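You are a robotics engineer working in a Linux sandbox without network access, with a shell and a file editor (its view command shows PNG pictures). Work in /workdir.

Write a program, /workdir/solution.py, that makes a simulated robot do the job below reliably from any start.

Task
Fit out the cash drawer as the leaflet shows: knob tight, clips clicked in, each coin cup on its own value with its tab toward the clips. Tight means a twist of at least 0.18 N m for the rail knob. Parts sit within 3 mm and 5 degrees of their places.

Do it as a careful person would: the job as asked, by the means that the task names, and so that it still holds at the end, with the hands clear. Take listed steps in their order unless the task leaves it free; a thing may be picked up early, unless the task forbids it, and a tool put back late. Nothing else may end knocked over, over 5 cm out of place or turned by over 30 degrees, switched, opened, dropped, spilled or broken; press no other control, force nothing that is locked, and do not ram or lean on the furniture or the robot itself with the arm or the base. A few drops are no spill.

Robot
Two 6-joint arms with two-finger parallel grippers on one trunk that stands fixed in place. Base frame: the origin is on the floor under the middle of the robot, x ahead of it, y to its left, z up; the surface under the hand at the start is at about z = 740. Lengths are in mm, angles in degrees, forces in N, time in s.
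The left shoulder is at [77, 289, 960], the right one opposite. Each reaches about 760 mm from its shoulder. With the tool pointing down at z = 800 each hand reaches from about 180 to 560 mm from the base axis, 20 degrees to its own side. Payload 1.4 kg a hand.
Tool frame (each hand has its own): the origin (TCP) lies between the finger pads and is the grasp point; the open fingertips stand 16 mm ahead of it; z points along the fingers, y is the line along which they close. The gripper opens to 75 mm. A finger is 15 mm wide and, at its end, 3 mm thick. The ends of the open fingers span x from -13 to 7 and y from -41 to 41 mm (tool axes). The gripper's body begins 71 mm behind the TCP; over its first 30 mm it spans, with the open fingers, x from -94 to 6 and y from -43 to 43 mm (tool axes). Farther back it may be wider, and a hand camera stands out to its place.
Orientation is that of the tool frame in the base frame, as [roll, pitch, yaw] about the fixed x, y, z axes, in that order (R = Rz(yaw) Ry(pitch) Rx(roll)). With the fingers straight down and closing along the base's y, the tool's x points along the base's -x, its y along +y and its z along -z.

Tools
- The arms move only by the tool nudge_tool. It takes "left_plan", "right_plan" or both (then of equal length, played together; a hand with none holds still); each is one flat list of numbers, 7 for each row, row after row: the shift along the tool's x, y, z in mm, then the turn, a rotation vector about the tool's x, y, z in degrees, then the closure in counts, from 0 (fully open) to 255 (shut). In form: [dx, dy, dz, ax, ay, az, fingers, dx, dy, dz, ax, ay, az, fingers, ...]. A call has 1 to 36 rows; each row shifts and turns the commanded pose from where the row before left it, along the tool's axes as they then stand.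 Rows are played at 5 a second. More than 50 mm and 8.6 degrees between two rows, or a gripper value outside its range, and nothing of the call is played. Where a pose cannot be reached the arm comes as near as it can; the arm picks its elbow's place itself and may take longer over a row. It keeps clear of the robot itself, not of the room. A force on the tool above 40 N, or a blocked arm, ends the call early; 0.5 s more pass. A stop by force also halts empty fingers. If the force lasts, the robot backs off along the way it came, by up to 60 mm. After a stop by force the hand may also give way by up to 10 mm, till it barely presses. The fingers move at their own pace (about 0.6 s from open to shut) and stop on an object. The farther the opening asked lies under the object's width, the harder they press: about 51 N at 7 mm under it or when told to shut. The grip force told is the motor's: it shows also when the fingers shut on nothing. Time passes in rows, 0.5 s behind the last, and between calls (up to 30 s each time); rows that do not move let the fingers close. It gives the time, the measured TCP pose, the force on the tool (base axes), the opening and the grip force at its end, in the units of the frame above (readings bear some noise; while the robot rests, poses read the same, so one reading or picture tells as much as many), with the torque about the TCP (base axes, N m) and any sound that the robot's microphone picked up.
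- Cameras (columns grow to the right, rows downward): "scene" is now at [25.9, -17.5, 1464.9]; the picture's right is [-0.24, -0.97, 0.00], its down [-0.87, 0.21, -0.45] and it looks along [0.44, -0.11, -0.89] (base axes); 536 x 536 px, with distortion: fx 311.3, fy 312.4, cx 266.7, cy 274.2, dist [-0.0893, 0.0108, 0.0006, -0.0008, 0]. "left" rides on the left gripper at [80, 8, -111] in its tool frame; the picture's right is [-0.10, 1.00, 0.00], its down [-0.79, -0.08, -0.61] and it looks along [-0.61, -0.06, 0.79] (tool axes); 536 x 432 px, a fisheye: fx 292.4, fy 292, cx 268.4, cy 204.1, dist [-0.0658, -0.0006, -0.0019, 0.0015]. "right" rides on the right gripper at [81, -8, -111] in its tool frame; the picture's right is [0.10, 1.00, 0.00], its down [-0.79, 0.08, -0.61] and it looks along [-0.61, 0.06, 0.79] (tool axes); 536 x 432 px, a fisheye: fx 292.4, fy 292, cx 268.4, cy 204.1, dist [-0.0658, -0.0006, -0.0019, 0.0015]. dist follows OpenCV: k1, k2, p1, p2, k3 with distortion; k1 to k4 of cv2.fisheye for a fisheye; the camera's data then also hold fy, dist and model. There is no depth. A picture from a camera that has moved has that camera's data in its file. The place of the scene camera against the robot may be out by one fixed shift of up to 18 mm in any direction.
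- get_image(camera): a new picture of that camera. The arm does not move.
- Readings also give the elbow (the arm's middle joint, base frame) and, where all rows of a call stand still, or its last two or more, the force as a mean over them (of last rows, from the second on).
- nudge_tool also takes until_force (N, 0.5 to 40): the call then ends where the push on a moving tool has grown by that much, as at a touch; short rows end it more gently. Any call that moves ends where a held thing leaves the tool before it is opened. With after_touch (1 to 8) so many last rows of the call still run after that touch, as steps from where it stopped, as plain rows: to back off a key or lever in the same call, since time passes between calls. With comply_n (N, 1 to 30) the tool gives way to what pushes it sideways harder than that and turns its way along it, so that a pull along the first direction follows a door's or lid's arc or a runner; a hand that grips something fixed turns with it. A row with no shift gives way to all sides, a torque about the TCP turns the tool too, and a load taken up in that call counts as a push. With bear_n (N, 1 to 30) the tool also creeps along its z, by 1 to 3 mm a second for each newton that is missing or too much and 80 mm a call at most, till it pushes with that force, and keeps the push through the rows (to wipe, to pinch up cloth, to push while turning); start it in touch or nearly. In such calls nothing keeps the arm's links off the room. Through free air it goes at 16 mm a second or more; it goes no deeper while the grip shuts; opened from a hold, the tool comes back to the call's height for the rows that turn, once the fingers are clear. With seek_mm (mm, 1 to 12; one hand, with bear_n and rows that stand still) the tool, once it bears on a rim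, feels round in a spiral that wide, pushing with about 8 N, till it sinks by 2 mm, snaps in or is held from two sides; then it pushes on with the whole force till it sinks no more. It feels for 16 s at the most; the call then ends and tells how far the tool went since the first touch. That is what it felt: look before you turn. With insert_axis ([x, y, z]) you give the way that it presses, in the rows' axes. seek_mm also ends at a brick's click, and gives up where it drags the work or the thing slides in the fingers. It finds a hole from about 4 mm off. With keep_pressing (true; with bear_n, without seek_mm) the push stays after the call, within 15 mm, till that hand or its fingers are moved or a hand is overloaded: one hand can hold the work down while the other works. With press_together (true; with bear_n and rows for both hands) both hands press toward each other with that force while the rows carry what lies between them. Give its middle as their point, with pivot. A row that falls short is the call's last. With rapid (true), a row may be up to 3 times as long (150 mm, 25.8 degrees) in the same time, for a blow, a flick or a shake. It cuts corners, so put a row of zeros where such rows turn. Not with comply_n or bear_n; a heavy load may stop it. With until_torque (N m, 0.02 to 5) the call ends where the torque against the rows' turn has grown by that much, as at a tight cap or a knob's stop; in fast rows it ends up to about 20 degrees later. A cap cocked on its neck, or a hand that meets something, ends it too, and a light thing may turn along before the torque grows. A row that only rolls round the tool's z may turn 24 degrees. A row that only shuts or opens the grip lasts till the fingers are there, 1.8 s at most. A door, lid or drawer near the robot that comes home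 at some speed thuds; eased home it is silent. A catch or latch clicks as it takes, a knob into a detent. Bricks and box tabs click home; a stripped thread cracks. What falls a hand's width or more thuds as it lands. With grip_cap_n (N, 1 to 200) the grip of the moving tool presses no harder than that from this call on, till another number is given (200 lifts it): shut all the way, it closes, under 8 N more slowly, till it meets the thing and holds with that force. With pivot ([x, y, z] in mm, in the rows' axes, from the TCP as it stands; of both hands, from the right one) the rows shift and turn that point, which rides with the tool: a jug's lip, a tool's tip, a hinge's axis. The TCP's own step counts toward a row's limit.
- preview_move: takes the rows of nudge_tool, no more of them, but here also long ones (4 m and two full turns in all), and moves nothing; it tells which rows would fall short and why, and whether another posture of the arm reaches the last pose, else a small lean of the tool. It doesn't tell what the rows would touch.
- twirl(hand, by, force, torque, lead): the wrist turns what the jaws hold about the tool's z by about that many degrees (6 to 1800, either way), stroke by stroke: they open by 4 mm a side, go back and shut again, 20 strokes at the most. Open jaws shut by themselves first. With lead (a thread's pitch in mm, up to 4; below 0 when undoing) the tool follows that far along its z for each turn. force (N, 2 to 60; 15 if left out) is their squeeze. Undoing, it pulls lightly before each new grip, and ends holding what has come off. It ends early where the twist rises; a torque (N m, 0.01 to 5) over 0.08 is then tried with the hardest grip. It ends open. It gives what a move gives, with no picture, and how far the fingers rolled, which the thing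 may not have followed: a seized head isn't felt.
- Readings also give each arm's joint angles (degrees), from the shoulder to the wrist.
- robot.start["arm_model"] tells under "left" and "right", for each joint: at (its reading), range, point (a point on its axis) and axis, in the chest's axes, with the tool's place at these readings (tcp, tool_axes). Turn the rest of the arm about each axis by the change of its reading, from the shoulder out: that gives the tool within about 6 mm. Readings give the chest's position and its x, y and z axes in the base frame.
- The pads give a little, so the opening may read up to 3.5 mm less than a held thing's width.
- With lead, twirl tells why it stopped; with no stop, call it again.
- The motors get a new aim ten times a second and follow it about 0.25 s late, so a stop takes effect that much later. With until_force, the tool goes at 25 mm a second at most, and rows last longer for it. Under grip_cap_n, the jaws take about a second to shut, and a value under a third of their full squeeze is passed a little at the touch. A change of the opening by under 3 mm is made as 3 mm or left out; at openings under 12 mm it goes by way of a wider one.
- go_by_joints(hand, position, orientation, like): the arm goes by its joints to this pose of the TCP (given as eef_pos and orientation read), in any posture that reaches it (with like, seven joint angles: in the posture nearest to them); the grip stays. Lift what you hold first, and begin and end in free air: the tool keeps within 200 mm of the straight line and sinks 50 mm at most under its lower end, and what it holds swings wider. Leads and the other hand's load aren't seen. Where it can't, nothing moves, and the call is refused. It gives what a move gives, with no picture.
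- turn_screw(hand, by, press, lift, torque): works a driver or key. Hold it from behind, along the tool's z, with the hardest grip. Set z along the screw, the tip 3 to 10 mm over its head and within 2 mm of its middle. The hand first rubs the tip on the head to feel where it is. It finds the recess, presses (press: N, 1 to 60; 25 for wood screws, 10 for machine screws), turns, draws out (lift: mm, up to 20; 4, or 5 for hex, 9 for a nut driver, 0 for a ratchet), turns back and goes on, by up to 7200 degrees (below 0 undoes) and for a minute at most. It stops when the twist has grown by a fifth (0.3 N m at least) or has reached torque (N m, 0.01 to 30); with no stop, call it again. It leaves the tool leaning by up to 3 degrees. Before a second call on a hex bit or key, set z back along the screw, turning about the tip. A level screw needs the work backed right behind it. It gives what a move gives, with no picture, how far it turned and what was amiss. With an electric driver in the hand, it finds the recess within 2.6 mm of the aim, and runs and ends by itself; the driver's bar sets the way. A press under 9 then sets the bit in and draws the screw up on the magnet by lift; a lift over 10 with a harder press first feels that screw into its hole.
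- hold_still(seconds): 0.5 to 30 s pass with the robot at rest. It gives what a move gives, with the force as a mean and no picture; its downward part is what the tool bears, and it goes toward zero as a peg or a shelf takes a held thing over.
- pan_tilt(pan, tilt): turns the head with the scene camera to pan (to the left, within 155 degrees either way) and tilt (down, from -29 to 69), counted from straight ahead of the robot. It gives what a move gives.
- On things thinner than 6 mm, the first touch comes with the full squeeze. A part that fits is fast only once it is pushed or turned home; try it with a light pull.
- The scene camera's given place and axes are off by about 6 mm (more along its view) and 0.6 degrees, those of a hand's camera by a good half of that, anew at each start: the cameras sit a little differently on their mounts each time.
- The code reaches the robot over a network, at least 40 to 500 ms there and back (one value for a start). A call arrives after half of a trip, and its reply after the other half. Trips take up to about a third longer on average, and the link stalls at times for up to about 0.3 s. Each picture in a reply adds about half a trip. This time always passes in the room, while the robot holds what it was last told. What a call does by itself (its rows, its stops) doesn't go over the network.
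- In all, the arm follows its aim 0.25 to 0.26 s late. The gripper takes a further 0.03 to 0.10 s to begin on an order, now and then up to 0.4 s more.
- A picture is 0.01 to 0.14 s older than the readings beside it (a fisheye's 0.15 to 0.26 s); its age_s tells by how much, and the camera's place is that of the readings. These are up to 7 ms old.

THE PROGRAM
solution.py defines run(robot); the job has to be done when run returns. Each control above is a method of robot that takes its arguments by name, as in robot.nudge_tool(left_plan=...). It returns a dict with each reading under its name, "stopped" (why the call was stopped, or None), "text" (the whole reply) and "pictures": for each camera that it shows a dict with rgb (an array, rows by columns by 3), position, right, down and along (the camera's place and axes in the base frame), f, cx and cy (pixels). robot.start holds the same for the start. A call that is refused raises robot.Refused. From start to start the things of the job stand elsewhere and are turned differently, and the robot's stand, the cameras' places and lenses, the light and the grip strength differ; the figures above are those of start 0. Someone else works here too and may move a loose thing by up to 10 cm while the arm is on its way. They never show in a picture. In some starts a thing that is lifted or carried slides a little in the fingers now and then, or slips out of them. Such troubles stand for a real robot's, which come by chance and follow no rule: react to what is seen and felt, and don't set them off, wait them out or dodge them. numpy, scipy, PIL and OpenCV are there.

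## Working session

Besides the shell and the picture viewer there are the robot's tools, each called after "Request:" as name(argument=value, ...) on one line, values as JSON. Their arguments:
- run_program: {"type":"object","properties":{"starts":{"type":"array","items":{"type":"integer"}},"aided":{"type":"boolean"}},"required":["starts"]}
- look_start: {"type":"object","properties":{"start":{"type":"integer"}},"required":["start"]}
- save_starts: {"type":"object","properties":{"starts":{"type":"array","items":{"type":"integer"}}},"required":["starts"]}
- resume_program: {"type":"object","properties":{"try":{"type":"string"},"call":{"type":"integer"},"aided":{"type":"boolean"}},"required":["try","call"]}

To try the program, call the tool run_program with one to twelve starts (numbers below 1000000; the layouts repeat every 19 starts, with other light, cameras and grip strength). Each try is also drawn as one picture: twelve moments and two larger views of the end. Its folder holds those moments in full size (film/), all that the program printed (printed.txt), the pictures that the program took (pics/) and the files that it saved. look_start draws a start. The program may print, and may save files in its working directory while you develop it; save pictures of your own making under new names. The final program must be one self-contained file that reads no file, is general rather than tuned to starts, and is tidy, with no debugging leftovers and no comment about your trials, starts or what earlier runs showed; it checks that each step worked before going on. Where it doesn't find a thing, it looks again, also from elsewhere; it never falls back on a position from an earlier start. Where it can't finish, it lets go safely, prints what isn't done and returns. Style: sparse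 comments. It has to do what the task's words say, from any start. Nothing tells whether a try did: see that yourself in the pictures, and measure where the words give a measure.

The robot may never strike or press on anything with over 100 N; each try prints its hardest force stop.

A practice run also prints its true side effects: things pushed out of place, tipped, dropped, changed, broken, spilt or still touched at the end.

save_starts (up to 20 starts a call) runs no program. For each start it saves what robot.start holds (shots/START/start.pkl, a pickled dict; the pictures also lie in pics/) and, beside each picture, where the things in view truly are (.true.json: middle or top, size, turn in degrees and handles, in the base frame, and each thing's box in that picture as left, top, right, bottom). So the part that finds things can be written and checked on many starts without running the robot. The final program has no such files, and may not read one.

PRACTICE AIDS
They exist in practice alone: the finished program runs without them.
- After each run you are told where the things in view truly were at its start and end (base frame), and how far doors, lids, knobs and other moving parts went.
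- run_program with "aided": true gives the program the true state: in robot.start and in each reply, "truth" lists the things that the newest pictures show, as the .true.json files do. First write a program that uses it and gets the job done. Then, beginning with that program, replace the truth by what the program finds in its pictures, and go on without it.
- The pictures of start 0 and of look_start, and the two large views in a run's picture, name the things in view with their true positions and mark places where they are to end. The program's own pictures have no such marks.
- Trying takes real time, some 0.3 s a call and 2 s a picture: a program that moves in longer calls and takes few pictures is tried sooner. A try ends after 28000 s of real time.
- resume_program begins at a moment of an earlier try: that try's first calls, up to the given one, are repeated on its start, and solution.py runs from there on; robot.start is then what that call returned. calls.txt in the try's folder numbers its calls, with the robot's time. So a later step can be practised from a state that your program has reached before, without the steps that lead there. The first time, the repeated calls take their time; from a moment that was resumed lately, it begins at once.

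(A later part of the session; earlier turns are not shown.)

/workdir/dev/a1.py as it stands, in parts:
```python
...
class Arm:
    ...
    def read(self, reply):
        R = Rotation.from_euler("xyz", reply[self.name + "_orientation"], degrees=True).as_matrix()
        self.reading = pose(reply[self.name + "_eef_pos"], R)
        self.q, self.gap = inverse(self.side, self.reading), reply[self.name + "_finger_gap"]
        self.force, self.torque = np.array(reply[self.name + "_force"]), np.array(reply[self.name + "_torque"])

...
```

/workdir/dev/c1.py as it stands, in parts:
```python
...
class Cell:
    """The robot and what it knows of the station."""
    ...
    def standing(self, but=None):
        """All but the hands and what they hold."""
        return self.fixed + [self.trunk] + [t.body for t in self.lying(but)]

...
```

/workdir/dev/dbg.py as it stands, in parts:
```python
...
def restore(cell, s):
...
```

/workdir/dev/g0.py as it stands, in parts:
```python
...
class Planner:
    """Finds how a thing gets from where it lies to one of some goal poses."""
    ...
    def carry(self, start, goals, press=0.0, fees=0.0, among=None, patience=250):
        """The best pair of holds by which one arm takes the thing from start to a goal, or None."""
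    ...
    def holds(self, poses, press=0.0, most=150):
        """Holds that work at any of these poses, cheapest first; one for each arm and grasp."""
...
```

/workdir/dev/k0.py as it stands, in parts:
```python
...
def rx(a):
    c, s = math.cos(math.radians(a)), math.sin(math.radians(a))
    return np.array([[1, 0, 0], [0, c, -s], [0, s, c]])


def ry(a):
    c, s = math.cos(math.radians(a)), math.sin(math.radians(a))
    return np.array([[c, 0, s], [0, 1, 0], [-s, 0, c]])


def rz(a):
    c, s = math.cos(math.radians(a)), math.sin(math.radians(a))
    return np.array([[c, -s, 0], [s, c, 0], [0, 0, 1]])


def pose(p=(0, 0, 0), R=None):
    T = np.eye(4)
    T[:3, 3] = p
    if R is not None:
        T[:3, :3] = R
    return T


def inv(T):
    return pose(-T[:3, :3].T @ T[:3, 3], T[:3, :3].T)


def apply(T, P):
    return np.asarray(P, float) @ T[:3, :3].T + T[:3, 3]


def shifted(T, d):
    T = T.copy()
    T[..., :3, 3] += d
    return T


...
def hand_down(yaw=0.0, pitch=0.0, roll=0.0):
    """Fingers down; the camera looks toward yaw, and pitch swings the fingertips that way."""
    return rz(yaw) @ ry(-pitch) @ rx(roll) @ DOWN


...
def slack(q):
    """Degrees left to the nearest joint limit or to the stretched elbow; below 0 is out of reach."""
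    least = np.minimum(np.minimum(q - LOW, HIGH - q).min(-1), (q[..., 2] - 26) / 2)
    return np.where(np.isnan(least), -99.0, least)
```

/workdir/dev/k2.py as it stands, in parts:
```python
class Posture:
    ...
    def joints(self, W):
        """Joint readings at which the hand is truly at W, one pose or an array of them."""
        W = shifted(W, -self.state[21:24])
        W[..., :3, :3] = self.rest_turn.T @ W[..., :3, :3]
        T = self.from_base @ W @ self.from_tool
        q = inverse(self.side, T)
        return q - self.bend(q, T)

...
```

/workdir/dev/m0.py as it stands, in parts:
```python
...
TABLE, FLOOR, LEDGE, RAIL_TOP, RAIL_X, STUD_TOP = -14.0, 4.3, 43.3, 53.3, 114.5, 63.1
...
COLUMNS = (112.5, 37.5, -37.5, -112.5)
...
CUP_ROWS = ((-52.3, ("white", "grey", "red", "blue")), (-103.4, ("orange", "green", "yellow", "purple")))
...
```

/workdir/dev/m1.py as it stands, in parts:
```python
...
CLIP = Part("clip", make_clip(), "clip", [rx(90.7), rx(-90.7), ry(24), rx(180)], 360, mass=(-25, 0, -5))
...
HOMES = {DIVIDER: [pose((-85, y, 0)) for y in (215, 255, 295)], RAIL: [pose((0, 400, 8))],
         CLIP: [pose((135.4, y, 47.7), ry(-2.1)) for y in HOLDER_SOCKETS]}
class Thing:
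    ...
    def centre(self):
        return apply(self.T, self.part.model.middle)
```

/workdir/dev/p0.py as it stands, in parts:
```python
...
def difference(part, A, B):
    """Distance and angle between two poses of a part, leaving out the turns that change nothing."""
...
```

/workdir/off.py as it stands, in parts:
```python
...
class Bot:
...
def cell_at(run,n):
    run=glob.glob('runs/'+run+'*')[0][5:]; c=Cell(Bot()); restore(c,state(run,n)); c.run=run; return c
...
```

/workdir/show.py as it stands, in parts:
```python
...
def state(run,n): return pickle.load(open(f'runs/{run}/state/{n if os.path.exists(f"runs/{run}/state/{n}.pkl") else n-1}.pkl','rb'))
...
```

```bash
cd /workdir; cat dev/c1.py dev/s1.py
```

```text
SURE = 0.55
USUAL = {"divider": (-85, 255, 0), "rail": (0, 400, 0), "knob": (-60, 345, 0), "clip": (180, 200, 0), "cup": (0, -330, 0)}
SWEEP = np.array([(x, y, 0) for x in (-110, 175) for y in (-470, -280, -90, 90, 280, 470)], float)
TRUNK = Model().rod((0, 0, 600), (0, 0, 1500), 75, "hand", 8).done(25)


class Cell:
    """The robot and what it knows of the station."""

    def __init__(self, robot):
        self.robot, self.arms = robot, []
        self.arms = [Arm(self, "left"), Arm(self, "right")]
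        self.fixed, self.trunk, self.scene, self.scene_gain = [(BOARD, HERE), (DRAWER, HERE)], None, None, np.ones(3)
        self.dividers = [Thing(DIVIDER, "divider") for _ in range(3)]
        self.rail, self.knob = Thing(RAIL, "rail"), Thing(KNOB, "knob")
        self.clips = [Thing(CLIP, "clip") for _ in range(4)]
        self.cups = {paint: Thing(part, paint + " cup") for paint, part in CUPS.items()}
        self.things = self.dividers + [self.rail, self.knob] + self.clips + list(self.cups.values())

    def call(self, name, **arguments):
        reply = getattr(self.robot, name)(**arguments)
        for arm in self.arms if "left_eef_pos" in reply else ():
            arm.read(reply)
        return reply

    def other(self, arm):
        return self.arms[arm is self.arms[0]]

    def lying(self, but=None):
        return [t for t in self.things if t is not but and t.T is not None and all(arm.held is not t for arm in self.arms)]

    def standing(self, but=None):
        """All but the hands and what they hold."""
        return self.fixed + [self.trunk] + [t.body for t in self.lying(but)]

    def obstacles(self, arm):
        other = self.other(arm)
        return self.standing() + other.bodies(other.W)

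    def seen(self, but, arm=None):
        """What a camera can expect to see."""
        bodies = self.fixed + [t.body for t in self.lying(but) if t.sure]
        for each in self.arms if arm else ():
            if each is arm or not each.parked:
                bodies.append((make_hand(round(each.gap)), each.W))
            if each.held not in (None, but):
                bodies.append((each.held.part.model, each.W @ each.grip))
        return bodies

    def relief(self, but=None):
        return Relief([(BOARD, HERE), (DRAWER, HERE)] + [t.body for t in self.lying(but) if t.done])

    def begin(self):
        for arm in self.arms:
            count = math.ceil(np.abs(arm.rest - arm.q).max() / 5) + 1
            arm.play([forward(arm.side, arm.q + (arm.rest - arm.q) * (i + 1) / count) for i in range(count)])
        for pan, tilt in ((0, 60), (-12, 54), (12, 66)):
            self.call("pan_tilt", pan=pan, tilt=tilt)
            view = View(self.call("get_image", camera="scene")["pictures"]["scene"])
            fit = find_station(view, 754)
            log("station", fit.T[:3, 3], fit.support)  #D
            if fit.support > 0.3:
                break
        else:
            raise Trouble("the drawer is not in sight")
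        station = pose((*fit.T[:2, 3], 754), rz(heading(fit.T[:3, 0])))
        self.trunk, self.scene_pose = (TRUNK, inv(station)), inv(fit.T)
        for arm in self.arms:
            arm.posture = Posture(arm.side, station)
        self.overview(view)
        leaflet = find_leaflet(self.scene, self.fixed)
        self.fixed.append((LEAFLET, pose((210, 0, TABLE)) if leaflet is None else leaflet))
        for arm in self.arms:
            self.warm_up(arm)
            if arm.side > 0:
                self.check_stock(arm)
        for cup in self.cups.values():
            self.glimpse(cup)
        for thing in self.things[::-1]:
            self.find(thing, True)

    def overview(self, view=None):
        if view is None:
            for arm in self.arms:
                arm.park()
            view = View(self.call("get_image", camera="scene")["pictures"]["scene"])
        view.T = self.scene_pose @ view.T
        fit = Fit([(view, [t.body for t in self.lying() if t.sure])], self.fixed[:2], np.zeros(3), spread((4, 4, 1), (0.2, 0.2, 1)))
        view.T = inv(fit.move) @ view.T
        self.scene, self.scene_gain = view, balance(view, self.seen(None), self.scene_gain)

    def viewpoint(self, target, arms, past, side, ranges, thing):
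        """An arm and a pose from which its camera has a near and open view of the target, unlike the past ones."""
        found = []
        for arm in arms or self.arms:
            other = self.other(arm)
            ahead, busy = heading(target - apply(arm.posture.base, arm.posture.foot)), other.held is not None
            poses = [pose(target - R @ (28, 0, far), R) for far in ((130, 170, 220) if busy else ranges)
                     for yaw in range(-120, 121, 30) for pitch in (-15, 0, 12, 25, 38) for roll in (0, 20, -20, 35, -35)
                     for R in [hand_down(ahead + yaw, pitch, roll)]]
            poses = np.array([shifted(W, Z * max(0, 100 - W[2, 3])) for W in poses])
            eyes = (poses @ arm.mount)[:, :3, 3]
            far = np.linalg.norm(eyes - target, axis=1)
            costs = strain(arm, poses) + far / 70 + (5 if busy else 3) * (1 - (eyes - target) @ side / far)
            costs += sum(2 * np.exp(-np.linalg.norm(eyes - eye, axis=1) / 70) for eye in past) + 1.0 * (not other.parked)
            around = target + np.array([(0, 0, 0), (14, 0, 0), (-14, 0, 0), (0, 14, 0), (0, -14, 0)])
            if thing:
                around = np.vstack([around] + [apply(thing.T, hull.mean(0)) for hull in thing.part.hulls[:2]] * 2)
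            for k in np.argsort(costs)[:120 if busy else 70]:
                hand = arm.bodies(poses[k], 75)
                if np.isfinite(costs[k]) and clearance(hand, self.standing(), 20) >= 20 and (
                        not busy or clearance(hand, other.bodies(other.W), 50) >= 50):
                    depths = np.linalg.norm(around - eyes[k], axis=1)
                    bodies = self.seen(thing, arm if busy else None) + [(make_hand(75), poses[k])]
                    hidden = cast(bodies, eyes[k], (around - eyes[k]) / depths[:, None])[0] < depths - (20 if thing else 45)
                    found.append((costs[k] + 3 * hidden.mean(), arm, poses[k]))
        if not found:
            raise Trouble("no place to look from")
        return min(found, key=lambda f: f[0])[1:]

    def look_at(self, target, arms=None, past=(), marks=None, side=Z, ranges=(85, 115, 160), thing=None):
        arm, W = self.viewpoint(np.array(target, float), arms, past, side, ranges, thing)
        if not self.other(arm).held:
            self.other(arm).park()
        arm.travel(W, 75)
        return arm, arm.look(marks)

    def warm_up(self, arm):
        """Learns where the camera sits on the hand and where the hand truly is."""
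        self.other(arm).park()
        arm.travel(pose((-95, 330 * arm.side, 135), hand_down(35 * arm.side, -8)), 75)
        good = 0
        for gap in (75, 30, 55, 15):
            if good < 2:
                arm.play([arm.aim], [gap])
                good += arm.calibrate()
        past = []
        for target in ((-60, 150, 20), (40, 230, 20), (0, 100, 20), (-60, 260, 0)):
            if len(past) < 1 or np.linalg.norm(arm.posture.root[:3]) > 6 and not view.placed:
                view = self.look_at(np.multiply(target, (1, arm.side, 1)), [arm], past)[1]
                past.append(view.T[:3, 3])
        if not view.placed:
            raise Trouble("the %s hand's camera can't make out the drawer" % arm.name)

    def check_stock(self, arm):
        """Looks for the parts that come in holders."""
        stock = [(part.model, T) for part, homes in HOMES.items() for T in homes]
        for target in ((-70, 290, 15), (90, 290, 25)):
            view = self.look_at(target, [arm], (), self.fixed[:2] + stock)[1]
            for part, homes in HOMES.items():
                for home in homes:
                    self.check_home(view, arm, part, home)
        for thing in [self.knob] + self.clips:
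            if not thing.sure and not self.spot(view, arm, thing) and thing.part is CLIP:
                break

    def check_home(self, view, arm, part, home):
        alike = [t for t in self.things if t.part is part]
        if all(t.sure for t in alike) or any(t.sure and difference(part, t.T, home)[0] < 10 for t in alike):
            return
        others = self.seen(None, arm) + [(p.model, T) for p, homes in HOMES.items() for T in homes if T is not home]
        sighting = Sighting(view, part, home, others, spread((1.5, 1, 0.5), (0.7, 0.7, 1)))
        log("home", part.kind, home[:3, 3], sighting)  #D
        if sighting.score > SURE:
            thing = next(t for t in alike if not t.sure)
            thing.T, thing.sure = sighting.T, True

    def spot(self, view, arm, thing, doubt=0):
        """Updates a thing from a hand's picture and tells whether it was seen. The more doubt, the more poses are tried."""
        part, others, relief = thing.part, self.seen(thing, arm), self.relief(thing)
        found = []
        if thing.T is not None:
            found = [grounded(view, track(view, part, thing.T, others), others, relief)]
            log("track", thing.name, found[0])  #D
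            if found[0].share < 0.6 and not doubt:
                return False
        if not found or found[0].score < (0.85 if doubt or not thing.sure else 0.65):
            found += detect(view, part, others, relief, None if thing.T is None else thing.centre, 160, doubt > 1)[:1]
            log("detect", thing.name, *found)  #D
        best = max(found, key=lambda s: s.score + 0.03 * (s is found[0]), default=None)
        if best and best.score > SURE:
            thing.T, thing.sure = best.T, best.fit.seen > 35
            return thing.sure
        if not best or best.score < 0.35:
            thing.sure = False
        return False

    def review(self, view, arm, thing, doubt=1):
        """Updates the thing and the loose things around it. Tells whether the thing was seen."""
        seen = self.spot(view, arm, thing, doubt)
        for other in self.lying(thing):
            if not other.done and view.inside(view.project(other.centre), 30):
                if np.linalg.norm(other.centre - thing.centre) < (115 if other.sure else 170):
                    self.spot(view, arm, other)
        return seen

    def glimpse(self, thing):
        """Takes the rough place of a thing from the scene camera's last picture."""
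        others = self.fixed + [t.body for t in self.lying(thing)]
        found = detect(self.scene, thing.part, others, self.relief(thing))[:1]
        log("glimpse", thing.name, *found)  #D
        thing.T = found[0].T if found and found[0].score > 0.3 else None

    def approach(self, thing):
        """Looks at where the thing is believed to be, from a second side if need be."""
        past = []
        while thing.T is not None and len(past) < 2:
            try:
                arm, view = self.look_at(thing.centre, None, past, thing=thing)
            except Trouble:
                break
            past.append(view.T[:3, 3])
            if self.review(view, arm, thing, len(past)):
                return True
        return False

    def find(self, thing, fresh=False):
        """Tells whether the thing's pose is known, after a search with all cameras if need be."""
        last = np.array(USUAL[thing.part.kind]) if thing.T is None else thing.centre
        if thing.sure or self.approach(thing):
            return True
        if not fresh:
            self.overview()
        self.glimpse(thing)
        if self.approach(thing):
            return True
        for target in sorted(SWEEP, key=lambda p: np.linalg.norm(p - last)):
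            try:
                arm, view = self.look_at(target, ranges=(150, 190))
            except Trouble:
                continue
            for found in detect(view, thing.part, self.seen(thing, arm), self.relief(thing))[:2]:
                log("sweep", thing.name, found)  #D
                thing.T, thing.sure = found.T, found.score > 0.7 and found.fit.seen > 100
                if thing.sure or found.score > 0.4 and self.approach(thing):
                    return True
        thing.T = None
        return False


def aligned(part, T, like):
    """Of the poses in which the part looks the same, the one nearest to like."""
    if part.kind == "knob":
        x = like[:3, 0] @ T[:3, :3]
        return T @ pose(R=rz(heading(x)))
    twins = [T]
    if part.turns == 180:
        flips = (rz(180), rx(180), ry(180))
        twins += [T @ pose(part.model.middle - R @ part.model.middle, R) for R in flips]
    return min(twins, key=lambda U: gap_between(U, like)[1])


def take(cell, thing, hold):
    """Closes the fingers on the thing, unless a last look shows that the hold no longer suits."""
    arm, part = hold.arm, thing.part
    G, width = inv(hold.T) @ hold.W, grasps_of(part.kind).width[hold.index]
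    cell.other(arm).park()
    arm.travel(arm.above(hold.W, hold.way, 42), hold.gap)
    if not cell.review(arm.look(), arm, thing):
        thing.sure = False
        raise Trouble("it is not in sight")
    thing.T = aligned(part, thing.T, hold.T)
    W, (far, turn) = thing.T @ G, gap_between(thing.T, hold.T)
    if far > 8 or turn > 8 or clearance(hand_at(W, hold.gap), cell.standing(thing), 2) < -0.5:
        return False
    for back in (13, 0):
        U = shifted(W, hold.way * back)
        stopped, miss = arm.glide(U), arm.miss(U)
        log("approach", back, miss)  #D
        if stopped or miss[:3] @ hold.way < -4:
            thing.sure = False
            raise Trouble("the fingers met something")
        arm.correct(U)
    if np.abs(miss[:3] @ W[:3, :3] * (1, 0.6, 1)).max() > 1.5:
        arm.glide(W)
    arm.close(thing, G, width)
    return True


def inspect(cell, arm, view):
    """Makes sure that the thing is still held, and finds out if it has slid in the fingers."""
    thing, W = arm.held, arm.W
    arm.check_hold()
    others, T, pads = cell.seen(thing, arm), W @ arm.grip, apply(W, (0, 0, 8))
    root = in_axes(W[:3, :3], spread((0.5, 0.4, 0.5), (0.5, 0.5, 0.4)))
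    tight = Sighting(view, thing.part, T, others, root, pads)
    best = twist(root @ tight.fit.tempered(15)[0], pads) @ T if tight.score > 0.4 else T
    log("held", tight, "change", (inv(T) @ best)[:3, 3], rotvec((inv(T) @ best)[:3, :3]))  #D
    if thing.part is not DIVIDER:
        wide = Sighting(view, thing.part, T, others, in_axes(W[:3, :3], spread((3, 0.6, 3), (1, 5, 1))), pads)
        if wide.score > max(0.45, tight.score + 0.08):
            best = wide.T
            log("SLID", wide, "change", (inv(T) @ best)[:3, 3], rotvec((inv(T) @ best)[:3, :3]))  #D
    thing.T = aligned(thing.part, best, T)
    arm.grip = inv(W) @ thing.T


def inspect_from_side(cell, arm):
    """The other hand's camera sees what the own one, which looks along the pads, can't."""
    thing, W, other = arm.held, arm.W, cell.other(arm)
    thing.T = T = W @ arm.grip
    side = unit(W[:3, 1] * np.sign(W[1, 1] * other.side) + 0.6 * Z)
    view = cell.look_at(thing.centre, [other], (), cell.fixed[1:2], side, thing=thing)[1]
    arm.check_hold()
    for size in (1, 2.5):
        root = in_axes(W[:3, :3], spread((3 * size, 0.5, 3 * size), (0.4, 4 * size, 0.4)))
        sighting = Sighting(view, thing.part, T, cell.seen(thing, other), root, apply(W, (0, 0, 8)))
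        log("side", sighting, "change", (inv(T) @ sighting.T)[:3, 3], rotvec((inv(T) @ sighting.T)[:3, :3]))  #D
        if sighting.score > SURE:
            thing.T = aligned(thing.part, sighting.T, T)
            arm.grip = inv(W) @ thing.T
            return


class Guide:
    """Leads a held thing down to its goal. place is how far it is to be off: along x, along y and in turn."""

    def __init__(self, cell, arm, goal):
        self.cell, self.arm, self.goal, self.place = cell, arm, goal, np.zeros(3)

    def at(self, h):
        x, y, yaw = self.place
        return twist(np.array([x, y, h, 0, 0, yaw]), self.goal[:3, 3]) @ self.goal @ inv(self.arm.grip)

    def offset(self, point=(0, 0, 0)):
        point = self.goal[:3, 3] + point
        return apply(self.arm.W @ self.arm.grip @ inv(self.goal), point) - point

    def go(self, *heights, pace=10.0):
        """Gives the height reached."""
        stopped = self.arm.play([self.arm.order(self.at(h)) for h in heights], None, pace)
        log("go", heights[-1], self.place, "is", self.offset(), "F", self.arm.force, "M", self.arm.torque * 10, "gap", self.arm.gap)  #D
        self.arm.check_hold()
        if stopped:
            raise Trouble(stopped)
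        return self.offset()[2]

    def hover(self, h):
        """Comes to rest at this height, led by the cameras."""
        arm = self.arm
        arm.travel(arm.above(self.at(h), Z, 14))
        for rise in (7, 0):
            inspect(self.cell, arm, arm.look(self.cell.fixed[1:2]))
            if rise and arm.held.part is DIVIDER:
                inspect_from_side(self.cell, arm)
            self.go(h + rise)
            arm.correct(self.at(h + rise))

    def peck(self, rim, point=(0, 0, 0), along_x=X, along_y=Y, play=0.6, tries=25, sunk=3.3):
        """Lowers a point of the part on the rim of its hole, each time where the hole most likely is, till it sinks.

        along_x and along_y are the changes of place that move the point by a millimetre that way, or None."""
        free = np.array([along_x is not None, along_y is not None])
        moves = np.array([way for way in (along_x, along_y) if way is not None], float)
        spots = np.stack(np.meshgrid(*[np.arange(-4, 4.1, 0.25)] * len(moves)), -1).reshape(-1, len(moves))
        odds, aim = (1 + (spots ** 2).sum(1) / 2) ** -2.5, np.zeros(len(moves))
        for _ in range(tries):
            if self.go(rim + 2.5, rim + 2.5, rim - 1, rim - 6) < rim - sunk:
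                return
            landed = self.offset(point)[:2][free]
            odds *= 1 - 0.9 * np.exp(-((spots - landed) ** 2).sum(1) / (2 * play ** 2))
            target = spots[odds.argmax()]
            self.place = self.place + (target - aim + 0.6 * np.clip(aim - landed, -3, 3)) @ moves
            aim = target
        raise Trouble("it does not go in")


def let_go(cell, arm, hold):
    """Opens the fingers, draws back and looks at the thing. Tells whether it was seen."""
    thing, W = arm.held, arm.W
    thing.T, arm.held = W @ arm.grip, None
    arm.play([arm.aim], [hold.gap])
    arm.trim = np.zeros(6)
    arm.play([arm.order(arm.above(W, hold.way, back)) for back in (20, 42)], None, 15)
    return cell.spot(arm.look(), arm, thing)
```

```bash
cd /workdir; cat dev/s2.py dev/dbg.py dev/e6.py dev/e7.py dev/e8.py off.py tp.py cmp.py
```

```text
def seat_divider(guide):
    """Lowers the rear end into its slot, which begins higher up, then the front end."""
    guide.place[0] = -2.8
    guide.hover(42)
    guide.peck(39, (62, 0, 0), None, Y, 0.7, 10)
    guide.place[0] -= guide.offset()[0]
    guide.peck(33, (-62, 0, 0), X, (0, 0.5, -math.degrees(1 / 124)), 0.7)
    if guide.go(-3) > 2 and guide.go(8, -6) > 2:
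        raise Trouble("it sticks in the slots")


def seat_rail(guide):
    """Threads the rail on the stud, then turns it till it drops on the pegs."""
    guide.hover(23)
    guide.peck(19.8)
    guide.peck(8.5, (0, 141, 0), (0, 0, -math.degrees(1 / 141)), None, 1.0, 12)
    guide.go(-2)


def best_stroke(cell, arms):
    """The arm, and the hand's poses along the longest clockwise stroke that it can give the knob on its stud."""
    found, others = [], cell.standing(cell.knob)
    turns = np.array([pose((RAIL_X, 0, RAIL_TOP), rz(-a)) for a in np.arange(0, 560, 8)])
    for arm in arms:
        for tilt in np.arange(-30, 53, 7.5):
            R = hand_down(0, tilt)
            W = turns @ pose((0, 0, 19.5) - 10 * R[:, 2], R)
            q = np.array([arm.posture.joints(shifted(W, Z * up)) for up in (-8, 14)])
            fine = (slack(q).min(0) > 3) & (np.abs(np.diff(q[0], axis=0, prepend=q[0, :1])).max(1) < 25)
            run = 0
            for k, good in enumerate(fine):
                run = min(run + 1, 20) if good else 0
                if run > 3:
                    span = slice(k + 1 - run, k + 1)
                    found.append((tilt ** 2 / 400 - run - 0.05 * slack(q[:, span]).min(), arm, W[span]))
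    for _, arm, W in sorted(found, key=lambda f: f[0])[:150]:
        if all(clearance(hand_at(U, 38), others, 3) >= 3 for U in W[::-2]):
            return arm, W
    raise Trouble("no hand can turn it")


def seat_knob(guide):
    guide.hover(14)
    guide.peck(10.7, play=1.0, sunk=2.4)


def knob_height(cell, arm):
    """How far the knob stands above the rail."""
    knob = cell.knob
    T = pose((RAIL_X, 0, knob.T[2, 3]))
    sighting = Sighting(arm.look(cell.fixed[1:2]), KNOB, T, cell.seen(knob, arm), spread((0.5, 0.5, 2.5), 0.5))
    log("knob", sighting)  #D
    if sighting.score < SURE:
        knob.sure = False
        raise Trouble("it is not on the stud")
    knob.T = pose(sighting.T[:3, 3])
    return knob.T[2, 3] - RAIL_TOP


def tighten(cell):
    """Turns the knob stroke by stroke till it is down on the rail and resists with about twice the twist asked."""
    arm, stroke = best_stroke(cell, cell.arms)
    cell.other(arm).park()
    arm.travel(arm.above(shifted(stroke[0], Z * 6), Z, 35), 40)
    h, drag, checked = knob_height(cell, arm), [0.08], []
    arm.play([arm.order(shifted(stroke[0], Z * up)) for up in (h + 15, h)], None, 15)
    for count in range(1, 90):
        path = [shifted(W, Z * (h - 0.5)) for W in stroke]
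        arm.play([arm.aim], [0], grip_cap_n=200)
        stopped, most = arm.play([arm.order(W) for W in path[1:]], until_torque=0.45), 0.0
        at = int(np.argmin([gap_between(W, arm.W)[1] for W in path]))
        if stopped and "torque" not in stopped:
            raise Trouble(stopped)
        if not stopped:
            drag.append(arm.torque[2])
            h = max(0.5, h - 8 * at / 360)
        while stopped and at + 1 < len(path) and most < 0.36:
            at += 1
            arm.glide(path[at])
            most = max(most, arm.torque[2] - np.median(drag))
        log("stroke", count, at, "h %.1f most %.2f" % (h, most), arm.torque[2], arm.gap)  #D
        arm.play([arm.aim] + [arm.order(W) for W in path[at::-2] + path[:1] * 2], [40] * 30, 45, 17, rapid=True)
        if stopped or count % 4 == 0:
            h = knob_height(cell, arm)
            checked.append(h)
            if h < 1.8 and most > (0.36 if len(checked) < 14 else 0.24):
                arm.glide(arm.above(arm.W, Z, 35))
                return
            if h > 2.5 and len(checked) > 2 and h > checked[-3] - 0.3:
                break
    arm.glide(arm.above(arm.W, Z, 35))
    raise Trouble("it does not run down its thread")


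import os, pickle
np.set_printoptions(precision=1, suppress=True, linewidth=200)
CLOCK = {"t": 0.0, "n": 0}


def log(*items):
    print("%.0f #%d" % (CLOCK["t"], CLOCK["n"]), *items, file=open("log.txt", "a"))


def brief(T):
    return "%s r%s" % (T[:3, 3], rotvec(T[:3, :3]))


Sighting.__str__ = lambda s: "<%.2f sup%.2f n%d col%.2f bl%.2f sh%.2f %s>" % (s.score, s.fit.support, s.fit.seen, s.colour, s.blotchy, s.share, brief(s.T))
Hold.__str__ = lambda h: "<%s c%.2f tilt%.0f tip%s y%s gap%.0f>" % (h.arm.name, h.cost, np.degrees(np.arccos(-h.W[2, 2])), apply(inv(h.T) @ h.W, (0, 0, 16)), (inv(h.T) @ h.W)[:3, 1], h.gap)
_call, _look = Cell.call, Arm.look


def state_of(cell):
    return dict(things=[(t.T, t.sure, t.done) for t in cell.things], leaflet=[T for _, T in cell.fixed[2:]], trunk=cell.trunk and cell.trunk[1],
                scene_pose=getattr(cell, "scene_pose", None), scene_gain=cell.scene_gain,
                arms=[({k: v for k, v in vars(a).items() if k not in ("cell", "posture", "held")}, a.posture and dict(vars(a.posture)),
                       a.held and cell.things.index(a.held)) for a in cell.arms])


def restore(cell, s):
    for t, v in zip(cell.things, s["things"]):
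        t.T, t.sure, t.done = v
    cell.fixed += [(LEAFLET, T) for T in s["leaflet"]]
    cell.trunk, cell.scene_pose, cell.scene_gain = (TRUNK, s["trunk"]), s["scene_pose"], s["scene_gain"]
    for a, (v, p, h) in zip(cell.arms, s["arms"]):
        vars(a).update(v)
        a.posture = Posture(a.side, HERE)
        vars(a.posture).update(p)
        a.held = None if h is None else cell.things[h]


def call(cell, name, **arguments):
    os.makedirs("state", exist_ok=True)
    pickle.dump(state_of(cell), open("state/%d.pkl" % CLOCK["n"], "wb"))
    reply = _call(cell, name, **arguments)
    CLOCK["t"], CLOCK["n"] = reply.get("time_s", CLOCK["t"]), CLOCK["n"] + 1
    cell.reply = reply
    for line in reply["text"].split("\n"):
        if "sound" in line or "heard" in line:
            log("SOUND", line)
    return reply


Cell.call = call


def resumed(cell):
    if cell.robot.start["time_s"] == 0:
        return False
    folder, n = open("/workdir/resume.txt").read().split()
    restore(cell, pickle.load(open("/workdir/runs/%s/state/%s.pkl" % (folder, n), "rb")))
    CLOCK["n"] = int(n)
    for a in cell.arms:
        a.read(cell.robot.start)
    return True


_init = Cell.__init__


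def init(cell, robot):
    if robot.start["time_s"] > 0:
        robot.start["pictures"] = pickle.load(open("/workdir/shots/0/start.pkl", "rb"))["pictures"]
    _init(cell, robot)


Cell.__init__ = init


def truth(cell, word):
    o = inv(cell.trunk[1])[:3, 3]
    o = np.array([round((o[0] - 25 + 4) / 50) * 50 + 25, round((o[1] - 10) / 50) * 50 + 10, 754])
    return [(np.array(t["centre"]) - o, {k: v for k, v in t.items() if k not in ("centre", "name", "box", "size")}) for t in cell.reply.get("truth", []) if word in t["name"]]


def run(robot):
    cell = Cell(robot)
    if not resumed(cell):
        cell.begin()
    jobs = [(t, [pose((39.6, y, FLOOR), rz(a)) for a in (0, 180)], seat_divider) for t, y in zip(cell.dividers, (-75, 0, 75))]
    jobs += [(cell.rail, [pose((RAIL_X, 0, LEDGE), rz(a)) for a in (-90, 90)], seat_rail)]
    for thing, goals, seat in jobs:
        if thing.done:
            continue
        log("=====", thing.name)
        try:
            first, last = Planner(cell.arms[:1], thing, cell.standing(thing)).carry(thing.T, goals, 8)
            log(first, last)
            assert take(cell, thing, first)
            seat(Guide(cell, first.arm, last.T))
        except Trouble as e:
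            log("TROUBLE", e)
            first.arm.look()
            return
        log(let_go(cell, first.arm, last), difference(thing.part, thing.T, last.T))
        thing.done = True


def run(robot):
    cell = Cell(robot)
    resumed(cell)
    cell.knob.T, cell.knob.done = pose((RAIL_X, 0, RAIL_TOP + 0.7)), True
    thing = cell.clips[0]
    first, last = Planner(cell.arms, thing, cell.standing(thing)).carry(thing.T, [pose((RAIL_X, 112.5, RAIL_TOP))], 25)
    log(first, last)
    assert take(cell, thing, first)
    arm = first.arm
    g = Guide(cell, arm, last.T)
    g.hover(12)
    for x, y in ((0, 0), (0, 0), (0, 0), (0.8, 0), (0, 0.8), (-0.8, 0), (0, -0.8), (1.5, 0), (0, 1.5), (-1.5, 0), (0, -1.5), (0, 0)):
        g.place[:2] += (x, y)
        g.go(12, 12, 8, 2.5)
        g.place[:2] -= 0.6 * (g.offset()[:2] - (x, y)) + (x, y)
    for h in range(0, -28, -3):
        g.go(h)
    g.go(0)
    log(let_go(cell, arm, last), brief(thing.T), truth(cell, "clip"))


def run(robot):
    cell = Cell(robot)
    cell.begin()
    cell.overview()
    for t in cell.things:
        log("THING", t.name, t.sure, t.T is not None and brief(t.T))
# offline cell from a saved state
exec(open('show.py').read().split("if __name__")[0])
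for _f in ['dev/a1.py','dev/c1.py']+sorted(glob.glob('dev/s?.py'))+['dev/dbg.py']: exec(compile(open(_f).read(),_f,'exec'))
np.set_printoptions(precision=2,suppress=True,linewidth=200)
def log(*a): print(*a)
class Bot:
    start=pickle.load(open('shots/0/start.pkl','rb'))
def cell_at(run,n):
    run=glob.glob('runs/'+run+'*')[0][5:]; c=Cell(Bot()); restore(c,state(run,n)); c.run=run; return c
def view_at(c,n):
    v=shot(c.run,n,None); balance(v,c.seen(None,c.arms['right' in picture(c.run,n)]),np.ones(3)); return v
exec(open('lib.py').read())
class A:
    def __init__(s,side,k): s.side=side; s.name='left' if side>0 else 'right'; s.posture=Posture(side,pose(origin(k)))
def desc(h):
    W=h.W; z=W[:3,2]; g=inv(h.T)@W
    return f"{h.arm.name[0]} c{h.cost:.2f} tilt{np.degrees(np.arccos(-z[2])):.0f} at{apply(g,(0,0,16)).round(0)} gap{h.gap:.0f} slack{slack(h.arm.posture.joints(W)):.0f}"
fixed=[(BOARD,HERE),(DRAWER,HERE),(LEAFLET,pose((215,0,TABLE)))]
if __name__=='__main__':
  for k in (0,1,2,7,10,4):
    arms=[A(1,k),A(-1,k)]; print('==',k,origin(k))
    divs=[Thing(DIVIDER,'d',pose((-85,y,0))) for y in (215,255,295)]; rail=Thing(RAIL,'r',pose((0,400,8))); knob=Thing(KNOB,'k',pose((-90,345,0)))
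    clips=[Thing(CLIP,'c',pose((135.4,y,47.7),ry(-2.1))) for y in HOLDER_SOCKETS]
    things=divs+[rail,knob]+clips
    def go(t,goals,press):
        t0=time.time(); P=Planner(arms,t,fixed+[(u.part.model,u.T) for u in things if u is not t]); r=P.carry(t.T,goals,press)
        print(t.name,goals[0][:3,3],'%.1fs'%(time.time()-t0),r and (desc(r[0]),desc(r[1]))); t.T=goals[0]
    for t,y in zip(divs,(-75,0,75)): go(t,[pose((39.6,y,FLOOR),rz(a)) for a in (0,180)],6)
    go(rail,[pose((RAIL_X,0,LEDGE),rz(a)) for a in (-90,90)],6)
    go(knob,[pose((RAIL_X,0,RAIL_TOP),rz(a)) for a in range(0,360,15)],6)
    for t,y in zip(clips,COLUMNS[::-1]): go(t,[pose((RAIL_X,y,RAIL_TOP))],25)
__name__='x'
exec(open('td.py').read())
def last(run): return max(int(f.split('/')[-1][:-4]) for f in glob.glob(f'runs/{run}/state/*.pkl'))
for d in sorted(sum((glob.glob('runs/'+a+'*') for a in sys.argv[1:]),[]),key=lambda d:int(d.split('start')[1])):
    run=d[5:]; k=int(run.split('start')[1]); c=Cell(Bot()); restore(c,state(run,last(run))); out=[]
    for t in c.things:
        if not t.sure: out.append(t.name+' UNSURE'); continue
        tr=truths(k,{'clip':'note clip','rail':'clip rail'}.get(t.part.kind,t.part.kind)); e=min((t.centre-x for x in tr),key=np.linalg.norm)
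        home=any(difference(t.part,t.T,h)[0]<3 for h in HOMES.get(t.part,()))
        if np.linalg.norm(e)>2.5 and not home or t.part is CLIP and not home:
            out.append('%s %s up%s err %s'%(t.name,t.centre.round(0),t.T[2,:3].round(2),e.round(0) if np.linalg.norm(e)<(20 if t.part is CLIP else 200) else '?'))
    print(run,'\n      '.join(out))
```

```bash
cd /workdir; cat > tp2.py <<'EOF'
import sys
exec(open('off.py').read())
def last(run): return max(int(f.split('/')[-1][:-4]) for f in glob.glob(f'runs/{run}/state/*.pkl'))
def survey(k):
    run=('024_start%d' if k in (4,9,10,12,15,16,17,18) else '023_start%d')%k
    return cell_at(run,last(run)) if 0 else cell_from(run)
def cell_from(run):
    c=Cell(Bot()); restore(c,state(run,last(run))); c.run=run; return c
def desc(h):
    W=h.W; z=W[:3,2]; g=inv(h.T)@W
    return f"{h.arm.name[0]} c{h.cost:.1f} t{np.degrees(np.arccos(-z[2])):.0f} at{apply(g,(0,0,16)).round(0)} g{h.gap:.0f}"
def goals_of(c):
    out=[(t,[pose((39.6,y,FLOOR),rz(a)) for a in (0,180)],8) for t,y in zip(c.dividers,(-75,0,75))]
    out+=[(c.rail,[pose((RAIL_X,0,LEDGE),rz(a)) for a in (-90,90)],8),(c.knob,[pose((RAIL_X,0,RAIL_TOP),rz(a)) for a in range(0,360,15)],8)]
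    out+=[(t,[pose((RAIL_X,y,RAIL_TOP)) for y in COLUMNS],25) for t in c.clips]
    for x,paints in CUP_ROWS: out+=[(c.cups[p],[pose((x,y,FLOOR))],5) for p,y in list(zip(paints,COLUMNS))[::-1]]
    return out
if __name__=='__main__':
  for k in map(int,sys.argv[1:]):
    c=survey(k); print('== layout',k,inv(c.trunk[1])[:2,3].round(0))
    for t,goals,press in goals_of(c):
        if t.part is CLIP:
            P=Planner(c.arms,t,c.standing(t)); s=''
            for g in goals:
                r=P.carry(t.T,[g],press); s+=' %s'%(r and '%s%.1f'%(r[0].arm.name[0],r[0].cost+r[1].cost))
            print('  clip',t.centre.round(0),s); continue
        t0=time.time(); r=Planner(c.arms,t,c.standing(t)).carry(t.T,goals,press)
        if not r or r[0].cost+r[1].cost>2.5 or time.time()-t0>3: print('  ',t.name,t.centre.round(0),t.T[2,:3].round(1),'%.1fs'%(time.time()-t0),r and (desc(r[0]),desc(r[1])))
        t.T=goals[0]; t.done=True
EOF
(python tp2.py 0 1 2 3 4 5 6 7 8 > /tmp/a.txt &  python tp2.py 9 10 11 12 13 14 15 16 17 18 > /tmp/b.txt; wait); sleep 3; cat /tmp/a.txt /tmp/b.txt
```

```text
== layout 0 [ 372. -139.]
   rail [ -0. 400.  13.] [-0. -0.  1.] 0.2s ('l c2.2 t45 at[-15.  -0.   5.] g44', 'l c1.0 t45 at[-15.   0.   5.] g44')
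  clip [ 99. 256.  33.]  l1.2 l2.3 r2.8 r2.5
  clip [ 99. 344.  33.]  l1.2 l2.3 None None
  clip [100. 300.  33.]  l1.2 l2.3 r3.9 r3.6
  clip [104. 450.  -4.]  None None None None
   grey cup [ -41. -482.    9.] [-1.  0.  0.] 0.0s None
== layout 1 [ 319. -131.]
  clip [ 99. 212.  33.]  l0.9 r1.9 r1.8 r1.6
  clip [ 99. 256.  33.]  l0.8 l1.9 r2.3 r2.0
  clip [ 99. 300.  33.]  l0.8 l1.9 r3.4 r3.1
  clip [100. 344.  33.]  l0.8 l1.9 l3.7 None
== layout 2 [471.   4.]
   rail [  0. 400.  13.] [0. 0. 1.] 0.1s None
  clip [100. 256.  33.]  l1.4 l2.1 l2.7 None
  clip [ 99. 300.  33.]  l1.4 l2.1 l2.7 None
  clip [100. 344.  33.]  l1.5 l2.2 l2.8 None
  clip [158. 176.   5.]  None None None None
   purple cup [ 147. -228.   26.] [0. 0. 1.] 0.0s None
== layout 3 [419. -43.]
   rail [  0. 400.  13.] [0. 0. 1.] 0.5s ('l c1.2 t38 at[-0. -0.  5.] g44', 'l c2.1 t38 at[ 0. -0.  5.] g44')
  clip [100. 256.  33.]  l1.1 l1.8 l2.8 None
  clip [ 99. 300.  33.]  l1.1 l1.8 l2.8 None
  clip [100. 344.  33.]  l1.1 l1.8 l2.8 None
  clip [174. 184.   4.]  None None None None
== layout 4 [413. -29.]
   rail [  0. 400.  13.] [0. 0. 1.] 0.3s ('l c2.0 t45 at[-15.   0.   5.] g44', 'l c1.5 t45 at[-15.   0.   5.] g44')
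  clip [100. 300.  33.]  l1.0 l1.9 l2.7 None
  clip [ 99. 344.  33.]  l1.1 l1.9 l2.8 None
  clip [125. 198.   9.]  None None None None
  clip [182.  41.   1.]  None None None None
   red cup [ 161. -346.   11.] [ 0.  0. -1.] 0.0s None
== layout 5 [463.  14.]
   rail [  0. 400.  13.] [0. 0. 1.] 0.2s None
  clip [100. 255.  33.]  l1.4 l2.1 l2.7 l4.1
  clip [100. 300.  33.]  l1.4 l2.1 l2.7 l4.0
  clip [ 99. 212.  32.]  l1.5 l2.1 l2.8 l4.1
  clip [182.  99.  -0.]  None None None None
   red cup [ 183. -378.   21.] [0.  0.3 1. ] 0.0s None
== layout 6 [320. -25.]
  clip [ 99. 256.  33.]  l0.4 l0.8 l1.5 l2.5
  clip [ 99. 300.  33.]  l0.4 l0.8 l1.5 l2.5
  clip [100. 344.  33.]  l0.4 l0.8 l1.5 l2.6
  clip [136. 192.   8.]  None None None None
   orange cup [ -25. -483.    9.] [-1. -0.  0.] 0.7s None
== layout 7 [475. -34.]
   divider [-84. 215.  19.] [-0. -0.  1.] 0.1s ('r c2.1 t37 at[-23.   0.  17.] g20', 'r c0.8 t38 at[-23.   0.  17.] g20')
   rail [ -0. 400.  13.] [0. 0. 1.] 0.1s None
  clip [100. 212.  33.]  l1.6 l2.7 l3.6 None
  clip [100. 256.  33.]  l1.6 l2.7 l3.6 None
  clip [ 99. 300.  33.]  l1.6 l2.7 l3.5 None
  clip [100. 344.  32.]  l1.5 l2.7 l3.6 None
   yellow cup [ 138. -364.   25.] [0. 0. 1.] 0.0s None
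== layout 8 [414. -97.]
   rail [  0. 400.  13.] [0. 0. 1.] 0.1s ('l c2.0 t45 at[-15.   0.   5.] g44', 'l c1.4 t45 at[-15.   0.   5.] g44')
  clip [100. 300.  33.]  l1.2 l2.2 l3.4 None
  clip [ 99. 344.  33.]  l1.2 l2.2 l3.4 None
  clip [ 33. 205.   9.]  None None None None
  clip [177.  -5.   3.]  None None None None
   purple cup [ 180. -414.   18.] [-0.   0.3  0.9] 0.0s None
== layout 9 [ 417. -149.]
   rail [ -0. 400.  13.] [0. 0. 1.] 0.2s ('l c2.6 t45 at[-30.  -0.   5.] g44', 'l c1.9 t45 at[-30.   0.   5.] g44')
  clip [100. 256.  33.]  l1.5 l2.9 r3.9 r3.6
  clip [100. 344.  33.]  l1.6 l3.0 None None
  clip [ 99. 300.  33.]  l1.5 l2.9 None None
  clip [170.  31.   3.]  None None None None
== layout 10 [428.  72.]
  clip [ 99. 344.  33.]  l0.5 l1.1 l1.4 l1.9
  clip [ 54. 235.  10.]  None None None None
  clip [139. 179.   5.]  None None None None
  clip [-60. 186.  10.]  None None None None
   white cup [  36. -441.   22.] [-0.   0.3  0.9] 0.3s ('r c1.7 t47 at[24.  0. 40.] g48', 'r c1.2 t45 at[24.  0. 40.] g48')
   orange cup [ 133. -384.   25.] [0. 0. 1.] 0.0s None
== layout 11 [429.  10.]
  clip [100. 256.  33.]  l0.7 l1.4 l2.0 l2.7
  clip [ 99. 300.  33.]  l0.7 l1.3 l2.0 l2.7
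  clip [100. 344.  33.]  l0.8 l1.4 l2.0 l2.8
  clip [-24. 191.  10.]  None None None None
== layout 12 [379.  47.]
   knob [217. 147.  -2.] [-0.1  0.9  0.4] 0.5s None
  clip [ 99. 256.  33.]  l0.4 l0.8 l1.0 l1.5
  clip [ 99. 300.  33.]  l0.4 l0.8 l1.0 l1.5
  clip [ 99. 344.  33.]  l0.4 l0.8 l1.1 l1.6
  clip [ 99. 212.  33.]  l0.4 l0.8 l1.1 l1.6
== layout 13 [363. -89.]
  clip [100. 212.  33.]  l0.9 l1.9 r3.0 r2.6
  clip [ 99. 256.  33.]  l0.8 l1.8 l2.9 r4.0
  clip [100. 300.  33.]  l0.8 l1.8 l2.9 None
  clip [100. 344.  33.]  l0.8 l1.8 l3.0 None
== layout 14 [427.  20.]
   rail [ -0. 400.  13.] [-0.  0.  1.] 0.2s ('l c1.2 t37 at[ 0. -0.  5.] g44', 'l c2.0 t38 at[ 0. -0.  5.] g44')
  clip [ 99. 300.  33.]  l1.0 l1.7 l2.2 l3.0
  clip [100. 344.  33.]  l1.1 l1.8 l2.2 l3.1
  clip [100. 212.  33.]  l1.1 l1.8 l2.2 l3.1
  clip [176. 211.   4.]  None None None None
   grey cup [  11. -236.   25.] [-0.  0.  1.] 0.1s ('r c2.0 t0 at[21.  0. 35.] g48', 'r c1.3 t0 at[21.  0. 35.] g48')
== layout 15 [433.   6.]
  clip [ 99. 211.  33.]  l0.8 l1.4 l2.2 l3.1
  clip [100. 256.  33.]  l0.7 l1.3 l2.2 l3.0
  clip [100. 344.  33.]  l0.8 l1.4 l2.2 l3.1
  clip [ 97. 305.  10.]  None None None None
   orange cup [ 117. -309.   25.] [-0.  0.  1.] 0.1s ('r c1.6 t8 at[21. -6. 35.] g20', 'r c1.2 t7 at[21. -6. 35.] g20')
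== layout 16 [335. -49.]
  clip [100. 212.  33.]  l0.4 l0.8 l1.5 l2.6
  clip [100. 256.  33.]  l0.4 l0.8 l1.4 l2.5
  clip [ 99. 300.  33.]  l0.4 l0.8 l1.4 l2.5
  clip [ 99. 344.  33.]  l0.4 l0.8 l1.4 l2.6
== layout 17 [317. -40.]
  clip [100. 256.  33.]  l0.4 l0.8 l1.4 l2.5
  clip [ 99. 300.  33.]  l0.4 l0.8 l1.4 l2.5
  clip [100. 344.  33.]  l0.4 l0.8 l1.4 l2.6
  clip [ 17. 244.   9.]  None None None None
== layout 18 [372. -46.]
  clip [ 99. 212.  33.]  l0.8 l1.4 l2.2 l3.8
  clip [ 99. 256.  33.]  l0.7 l1.4 l2.2 l3.7
  clip [ 99. 300.  33.]  l0.7 l1.3 l2.2 l3.7
  clip [100. 344.  33.]  l0.8 l1.4 l2.2 l3.8
```

```bash
cd /workdir; cat > t1.py <<'EOF'
__name__='x'
exec(open('tp2.py').read())
for k in (2,5,7,9):
    c=survey(k); t=c.rail
    for ang in (0,6,12,18,24):
        best=[]
        for arm in c.arms:
          for sgn in (1,-1):
           for off in range(-60,61,15):
            for lean in np.arange(-52.5,53,7.5):
              for flip in (0,180):
                R=ry(-ang)@rx(lean)@hand_down(90+flip)
                W=pose(np.array((RAIL_X,off,LEDGE+2))-16*R[:,2],R)
                s=min(slack(arm.posture.joints(shifted(W,Z*u))) for u in (-6,30))
                if s>2.5: best.append((abs(off)/25+(lean/62)**2*1.5+1.5*max(0,1-s/12),arm.name,off,lean,flip,round(float(s),1)))
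        print(k,ang,sorted(set(best))[:2])
for k in range(19):
    c=survey(k); 
    for t,goals,press in goals_of(c)[:5]: t.T=goals[0]; t.done=True
    t=c.clips[0]; s=''
    for y in COLUMNS:
        for arm in c.arms:
            h=Planner([arm],t,c.standing(t)).holds([pose((RAIL_X,y,RAIL_TOP))],25,5)
            s+=' %s%4s'%(arm.name[0],'%.1f'%h[0].cost if h else '-')
        s+=' |'
    print(k,s,sum(not any(difference(CLIP,t.T,h)[0]<3 for h in HOMES[CLIP]) for t in c.clips))
EOF
python t1.py
```

```text
2 0 [(np.float64(1.7007737590805156), 'right', 0, np.float64(45.0), 180, 4.7), (np.float64(2.0552439189258127), 'right', -15, np.float64(45.0), 180, 6.7)]
2 6 [(np.float64(1.145514898502393), 'left', 0, np.float64(-45.0), 0, 9.2), (np.float64(1.146298010069703), 'right', 0, np.float64(52.5), 0, 11.4)]
2 12 [(np.float64(0.6151434601536527), 'left', 0, np.float64(-22.5), 0, 8.7), (np.float64(0.6168627050339424), 'left', 0, np.float64(-30.0), 0, 9.9)]
2 18 [(np.float64(0.3511966701352758), 'left', 0, np.float64(-30.0), 180, 12.3), (np.float64(0.3511966701352758), 'right', 0, np.float64(30.0), 0, 13.0)]
2 24 [(np.float64(0.19754812695109264), 'left', 0, np.float64(-22.5), 180, 15.2), (np.float64(0.19754812695109264), 'right', 0, np.float64(22.5), 0, 15.2)]
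5 0 [(np.float64(1.7075065760000596), 'left', 0, np.float64(-52.5), 0, 6.9), (np.float64(1.8189234780417893), 'left', 0, np.float64(-45.0), 0, 3.8)]
5 6 [(np.float64(1.0192806246650885), 'left', 0, np.float64(-37.5), 0, 8.2), (np.float64(1.1282203962034136), 'left', 0, np.float64(-30.0), 0, 5.8)]
5 12 [(np.float64(0.6908407291526462), 'left', 0, np.float64(-37.5), 180, 10.9), (np.float64(0.7901925078043706), 'left', 0, np.float64(-45.0), 180, 14.7)]
5 18 [(np.float64(0.3511966701352758), 'left', 0, np.float64(-30.0), 180, 14.5), (np.float64(0.5098984189162001), 'left', 0, np.float64(-22.5), 180, 9.5)]
5 24 [(np.float64(0.08779916753381894), 'left', 0, np.float64(-15.0), 180, 12.3), (np.float64(0.19754812695109264), 'left', 0, np.float64(-22.5), 180, 17.2)]
7 0 [(np.float64(3.29911199154235), 'left', 30, np.float64(-52.5), 0, 3.8), (np.float64(3.7951351523549697), 'left', 45, np.float64(-52.5), 0, 4.6)]
7 6 [(np.float64(1.5035645087358345), 'right', 0, np.float64(45.0), 180, 6.3), (np.float64(1.5696571313060284), 'right', 0, np.float64(37.5), 180, 3.8)]
7 12 [(np.float64(0.47931507279459956), 'right', 0, np.float64(30.0), 180, 11.0), (np.float64(0.5487447970863684), 'right', 0, np.float64(37.5), 180, 12.5)]
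7 18 [(np.float64(0.19754812695109264), 'right', 0, np.float64(22.5), 180, 12.3), (np.float64(0.25767558098056104), 'right', 0, np.float64(15.0), 180, 10.6)]
7 24 [(np.float64(0.12189952720446595), 'right', 0, np.float64(15.0), 0, 11.7), (np.float64(0.19754812695109264), 'right', 0, np.float64(22.5), 0, 16.3)]
9 0 [(np.float64(0.05744389912260471), 'right', 0, np.float64(7.5), 180, 11.7), (np.float64(0.08779916753381894), 'right', 0, np.float64(15.0), 180, 14.1)]
9 6 [(np.float64(0.0), 'right', 0, np.float64(0.0), 180, 14.6), (np.float64(0.021949791883454736), 'right', 0, np.float64(7.5), 0, 12.6)]
9 12 [(np.float64(0.0), 'right', 0, np.float64(0.0), 0, 16.6), (np.float64(0.0), 'right', 0, np.float64(0.0), 180, 14.2)]
9 18 [(np.float64(0.0), 'right', 0, np.float64(0.0), 0, 22.9), (np.float64(0.0), 'right', 0, np.float64(0.0), 180, 14.0)]
9 24 [(np.float64(0.0), 'right', 0, np.float64(0.0), 0, 28.0), (np.float64(0.0), 'right', 0, np.float64(0.0), 180, 14.0)]
0  l 0.7 r 0.6 | l 1.5 r 0.7 | l   - r 0.6 | l   - r 0.3 | 1
1  l 0.6 r 0.4 | l 1.3 r 0.6 | l 2.2 r 0.6 | l   - r 0.3 | 0
2  l 0.9 r   - | l 1.4 r 1.9 | l 1.8 r 1.4 | l   - r 0.9 | 1
3  l 0.7 r 1.4 | l 1.2 r 1.2 | l 1.7 r 0.9 | l   - r 0.5 | 1
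4  l 0.7 r 1.4 | l 1.4 r 1.2 | l 1.7 r 1.0 | l   - r 0.5 | 2
5  l 0.9 r   - | l 1.4 r 1.9 | l 1.6 r 1.4 | l 2.8 r 0.9 | 1
6  l 0.3 r 0.9 | l 0.8 r 0.9 | l 1.2 r 0.6 | l 1.5 r 0.3 | 1
7  l 1.0 r 2.3 | l 1.6 r 1.6 | l 2.2 r 1.4 | l   - r 0.8 | 0
8  l 0.8 r 1.1 | l 1.4 r 1.0 | l 2.0 r 0.8 | l   - r 0.4 | 2
9  l 0.9 r 0.9 | l 1.9 r 1.0 | l   - r 0.8 | l   - r 0.5 | 1
10  l 0.4 r   - | l 0.8 r 1.9 | l 1.0 r 1.4 | l 1.1 r 0.9 | 3
11  l 0.5 r 2.0 | l 1.0 r 1.5 | l 1.4 r 1.2 | l 1.6 r 0.7 | 1
12  l 0.3 r 2.2 | l 0.7 r 1.5 | l 0.9 r 1.0 | l 0.9 r 0.4 | 0
13  l 0.6 r 0.7 | l 1.2 r 0.8 | l 1.9 r 0.7 | l   - r 0.3 | 0
14  l 0.7 r 1.9 | l 1.2 r 1.4 | l 1.4 r 1.2 | l 1.6 r 0.6 | 1
15  l 0.5 r 2.1 | l 1.0 r 1.6 | l 1.4 r 1.2 | l 1.6 r 0.7 | 1
16  l 0.3 r 0.8 | l 0.7 r 0.7 | l 1.1 r 0.6 | l 1.4 r 0.3 | 0
17  l 0.3 r 0.9 | l 0.7 r 0.9 | l 1.1 r 0.6 | l 1.4 r 0.3 | 1
18  l 0.5 r 1.1 | l 1.0 r 1.0 | l 1.4 r 0.7 | l 2.4 r 0.3 | 0
```

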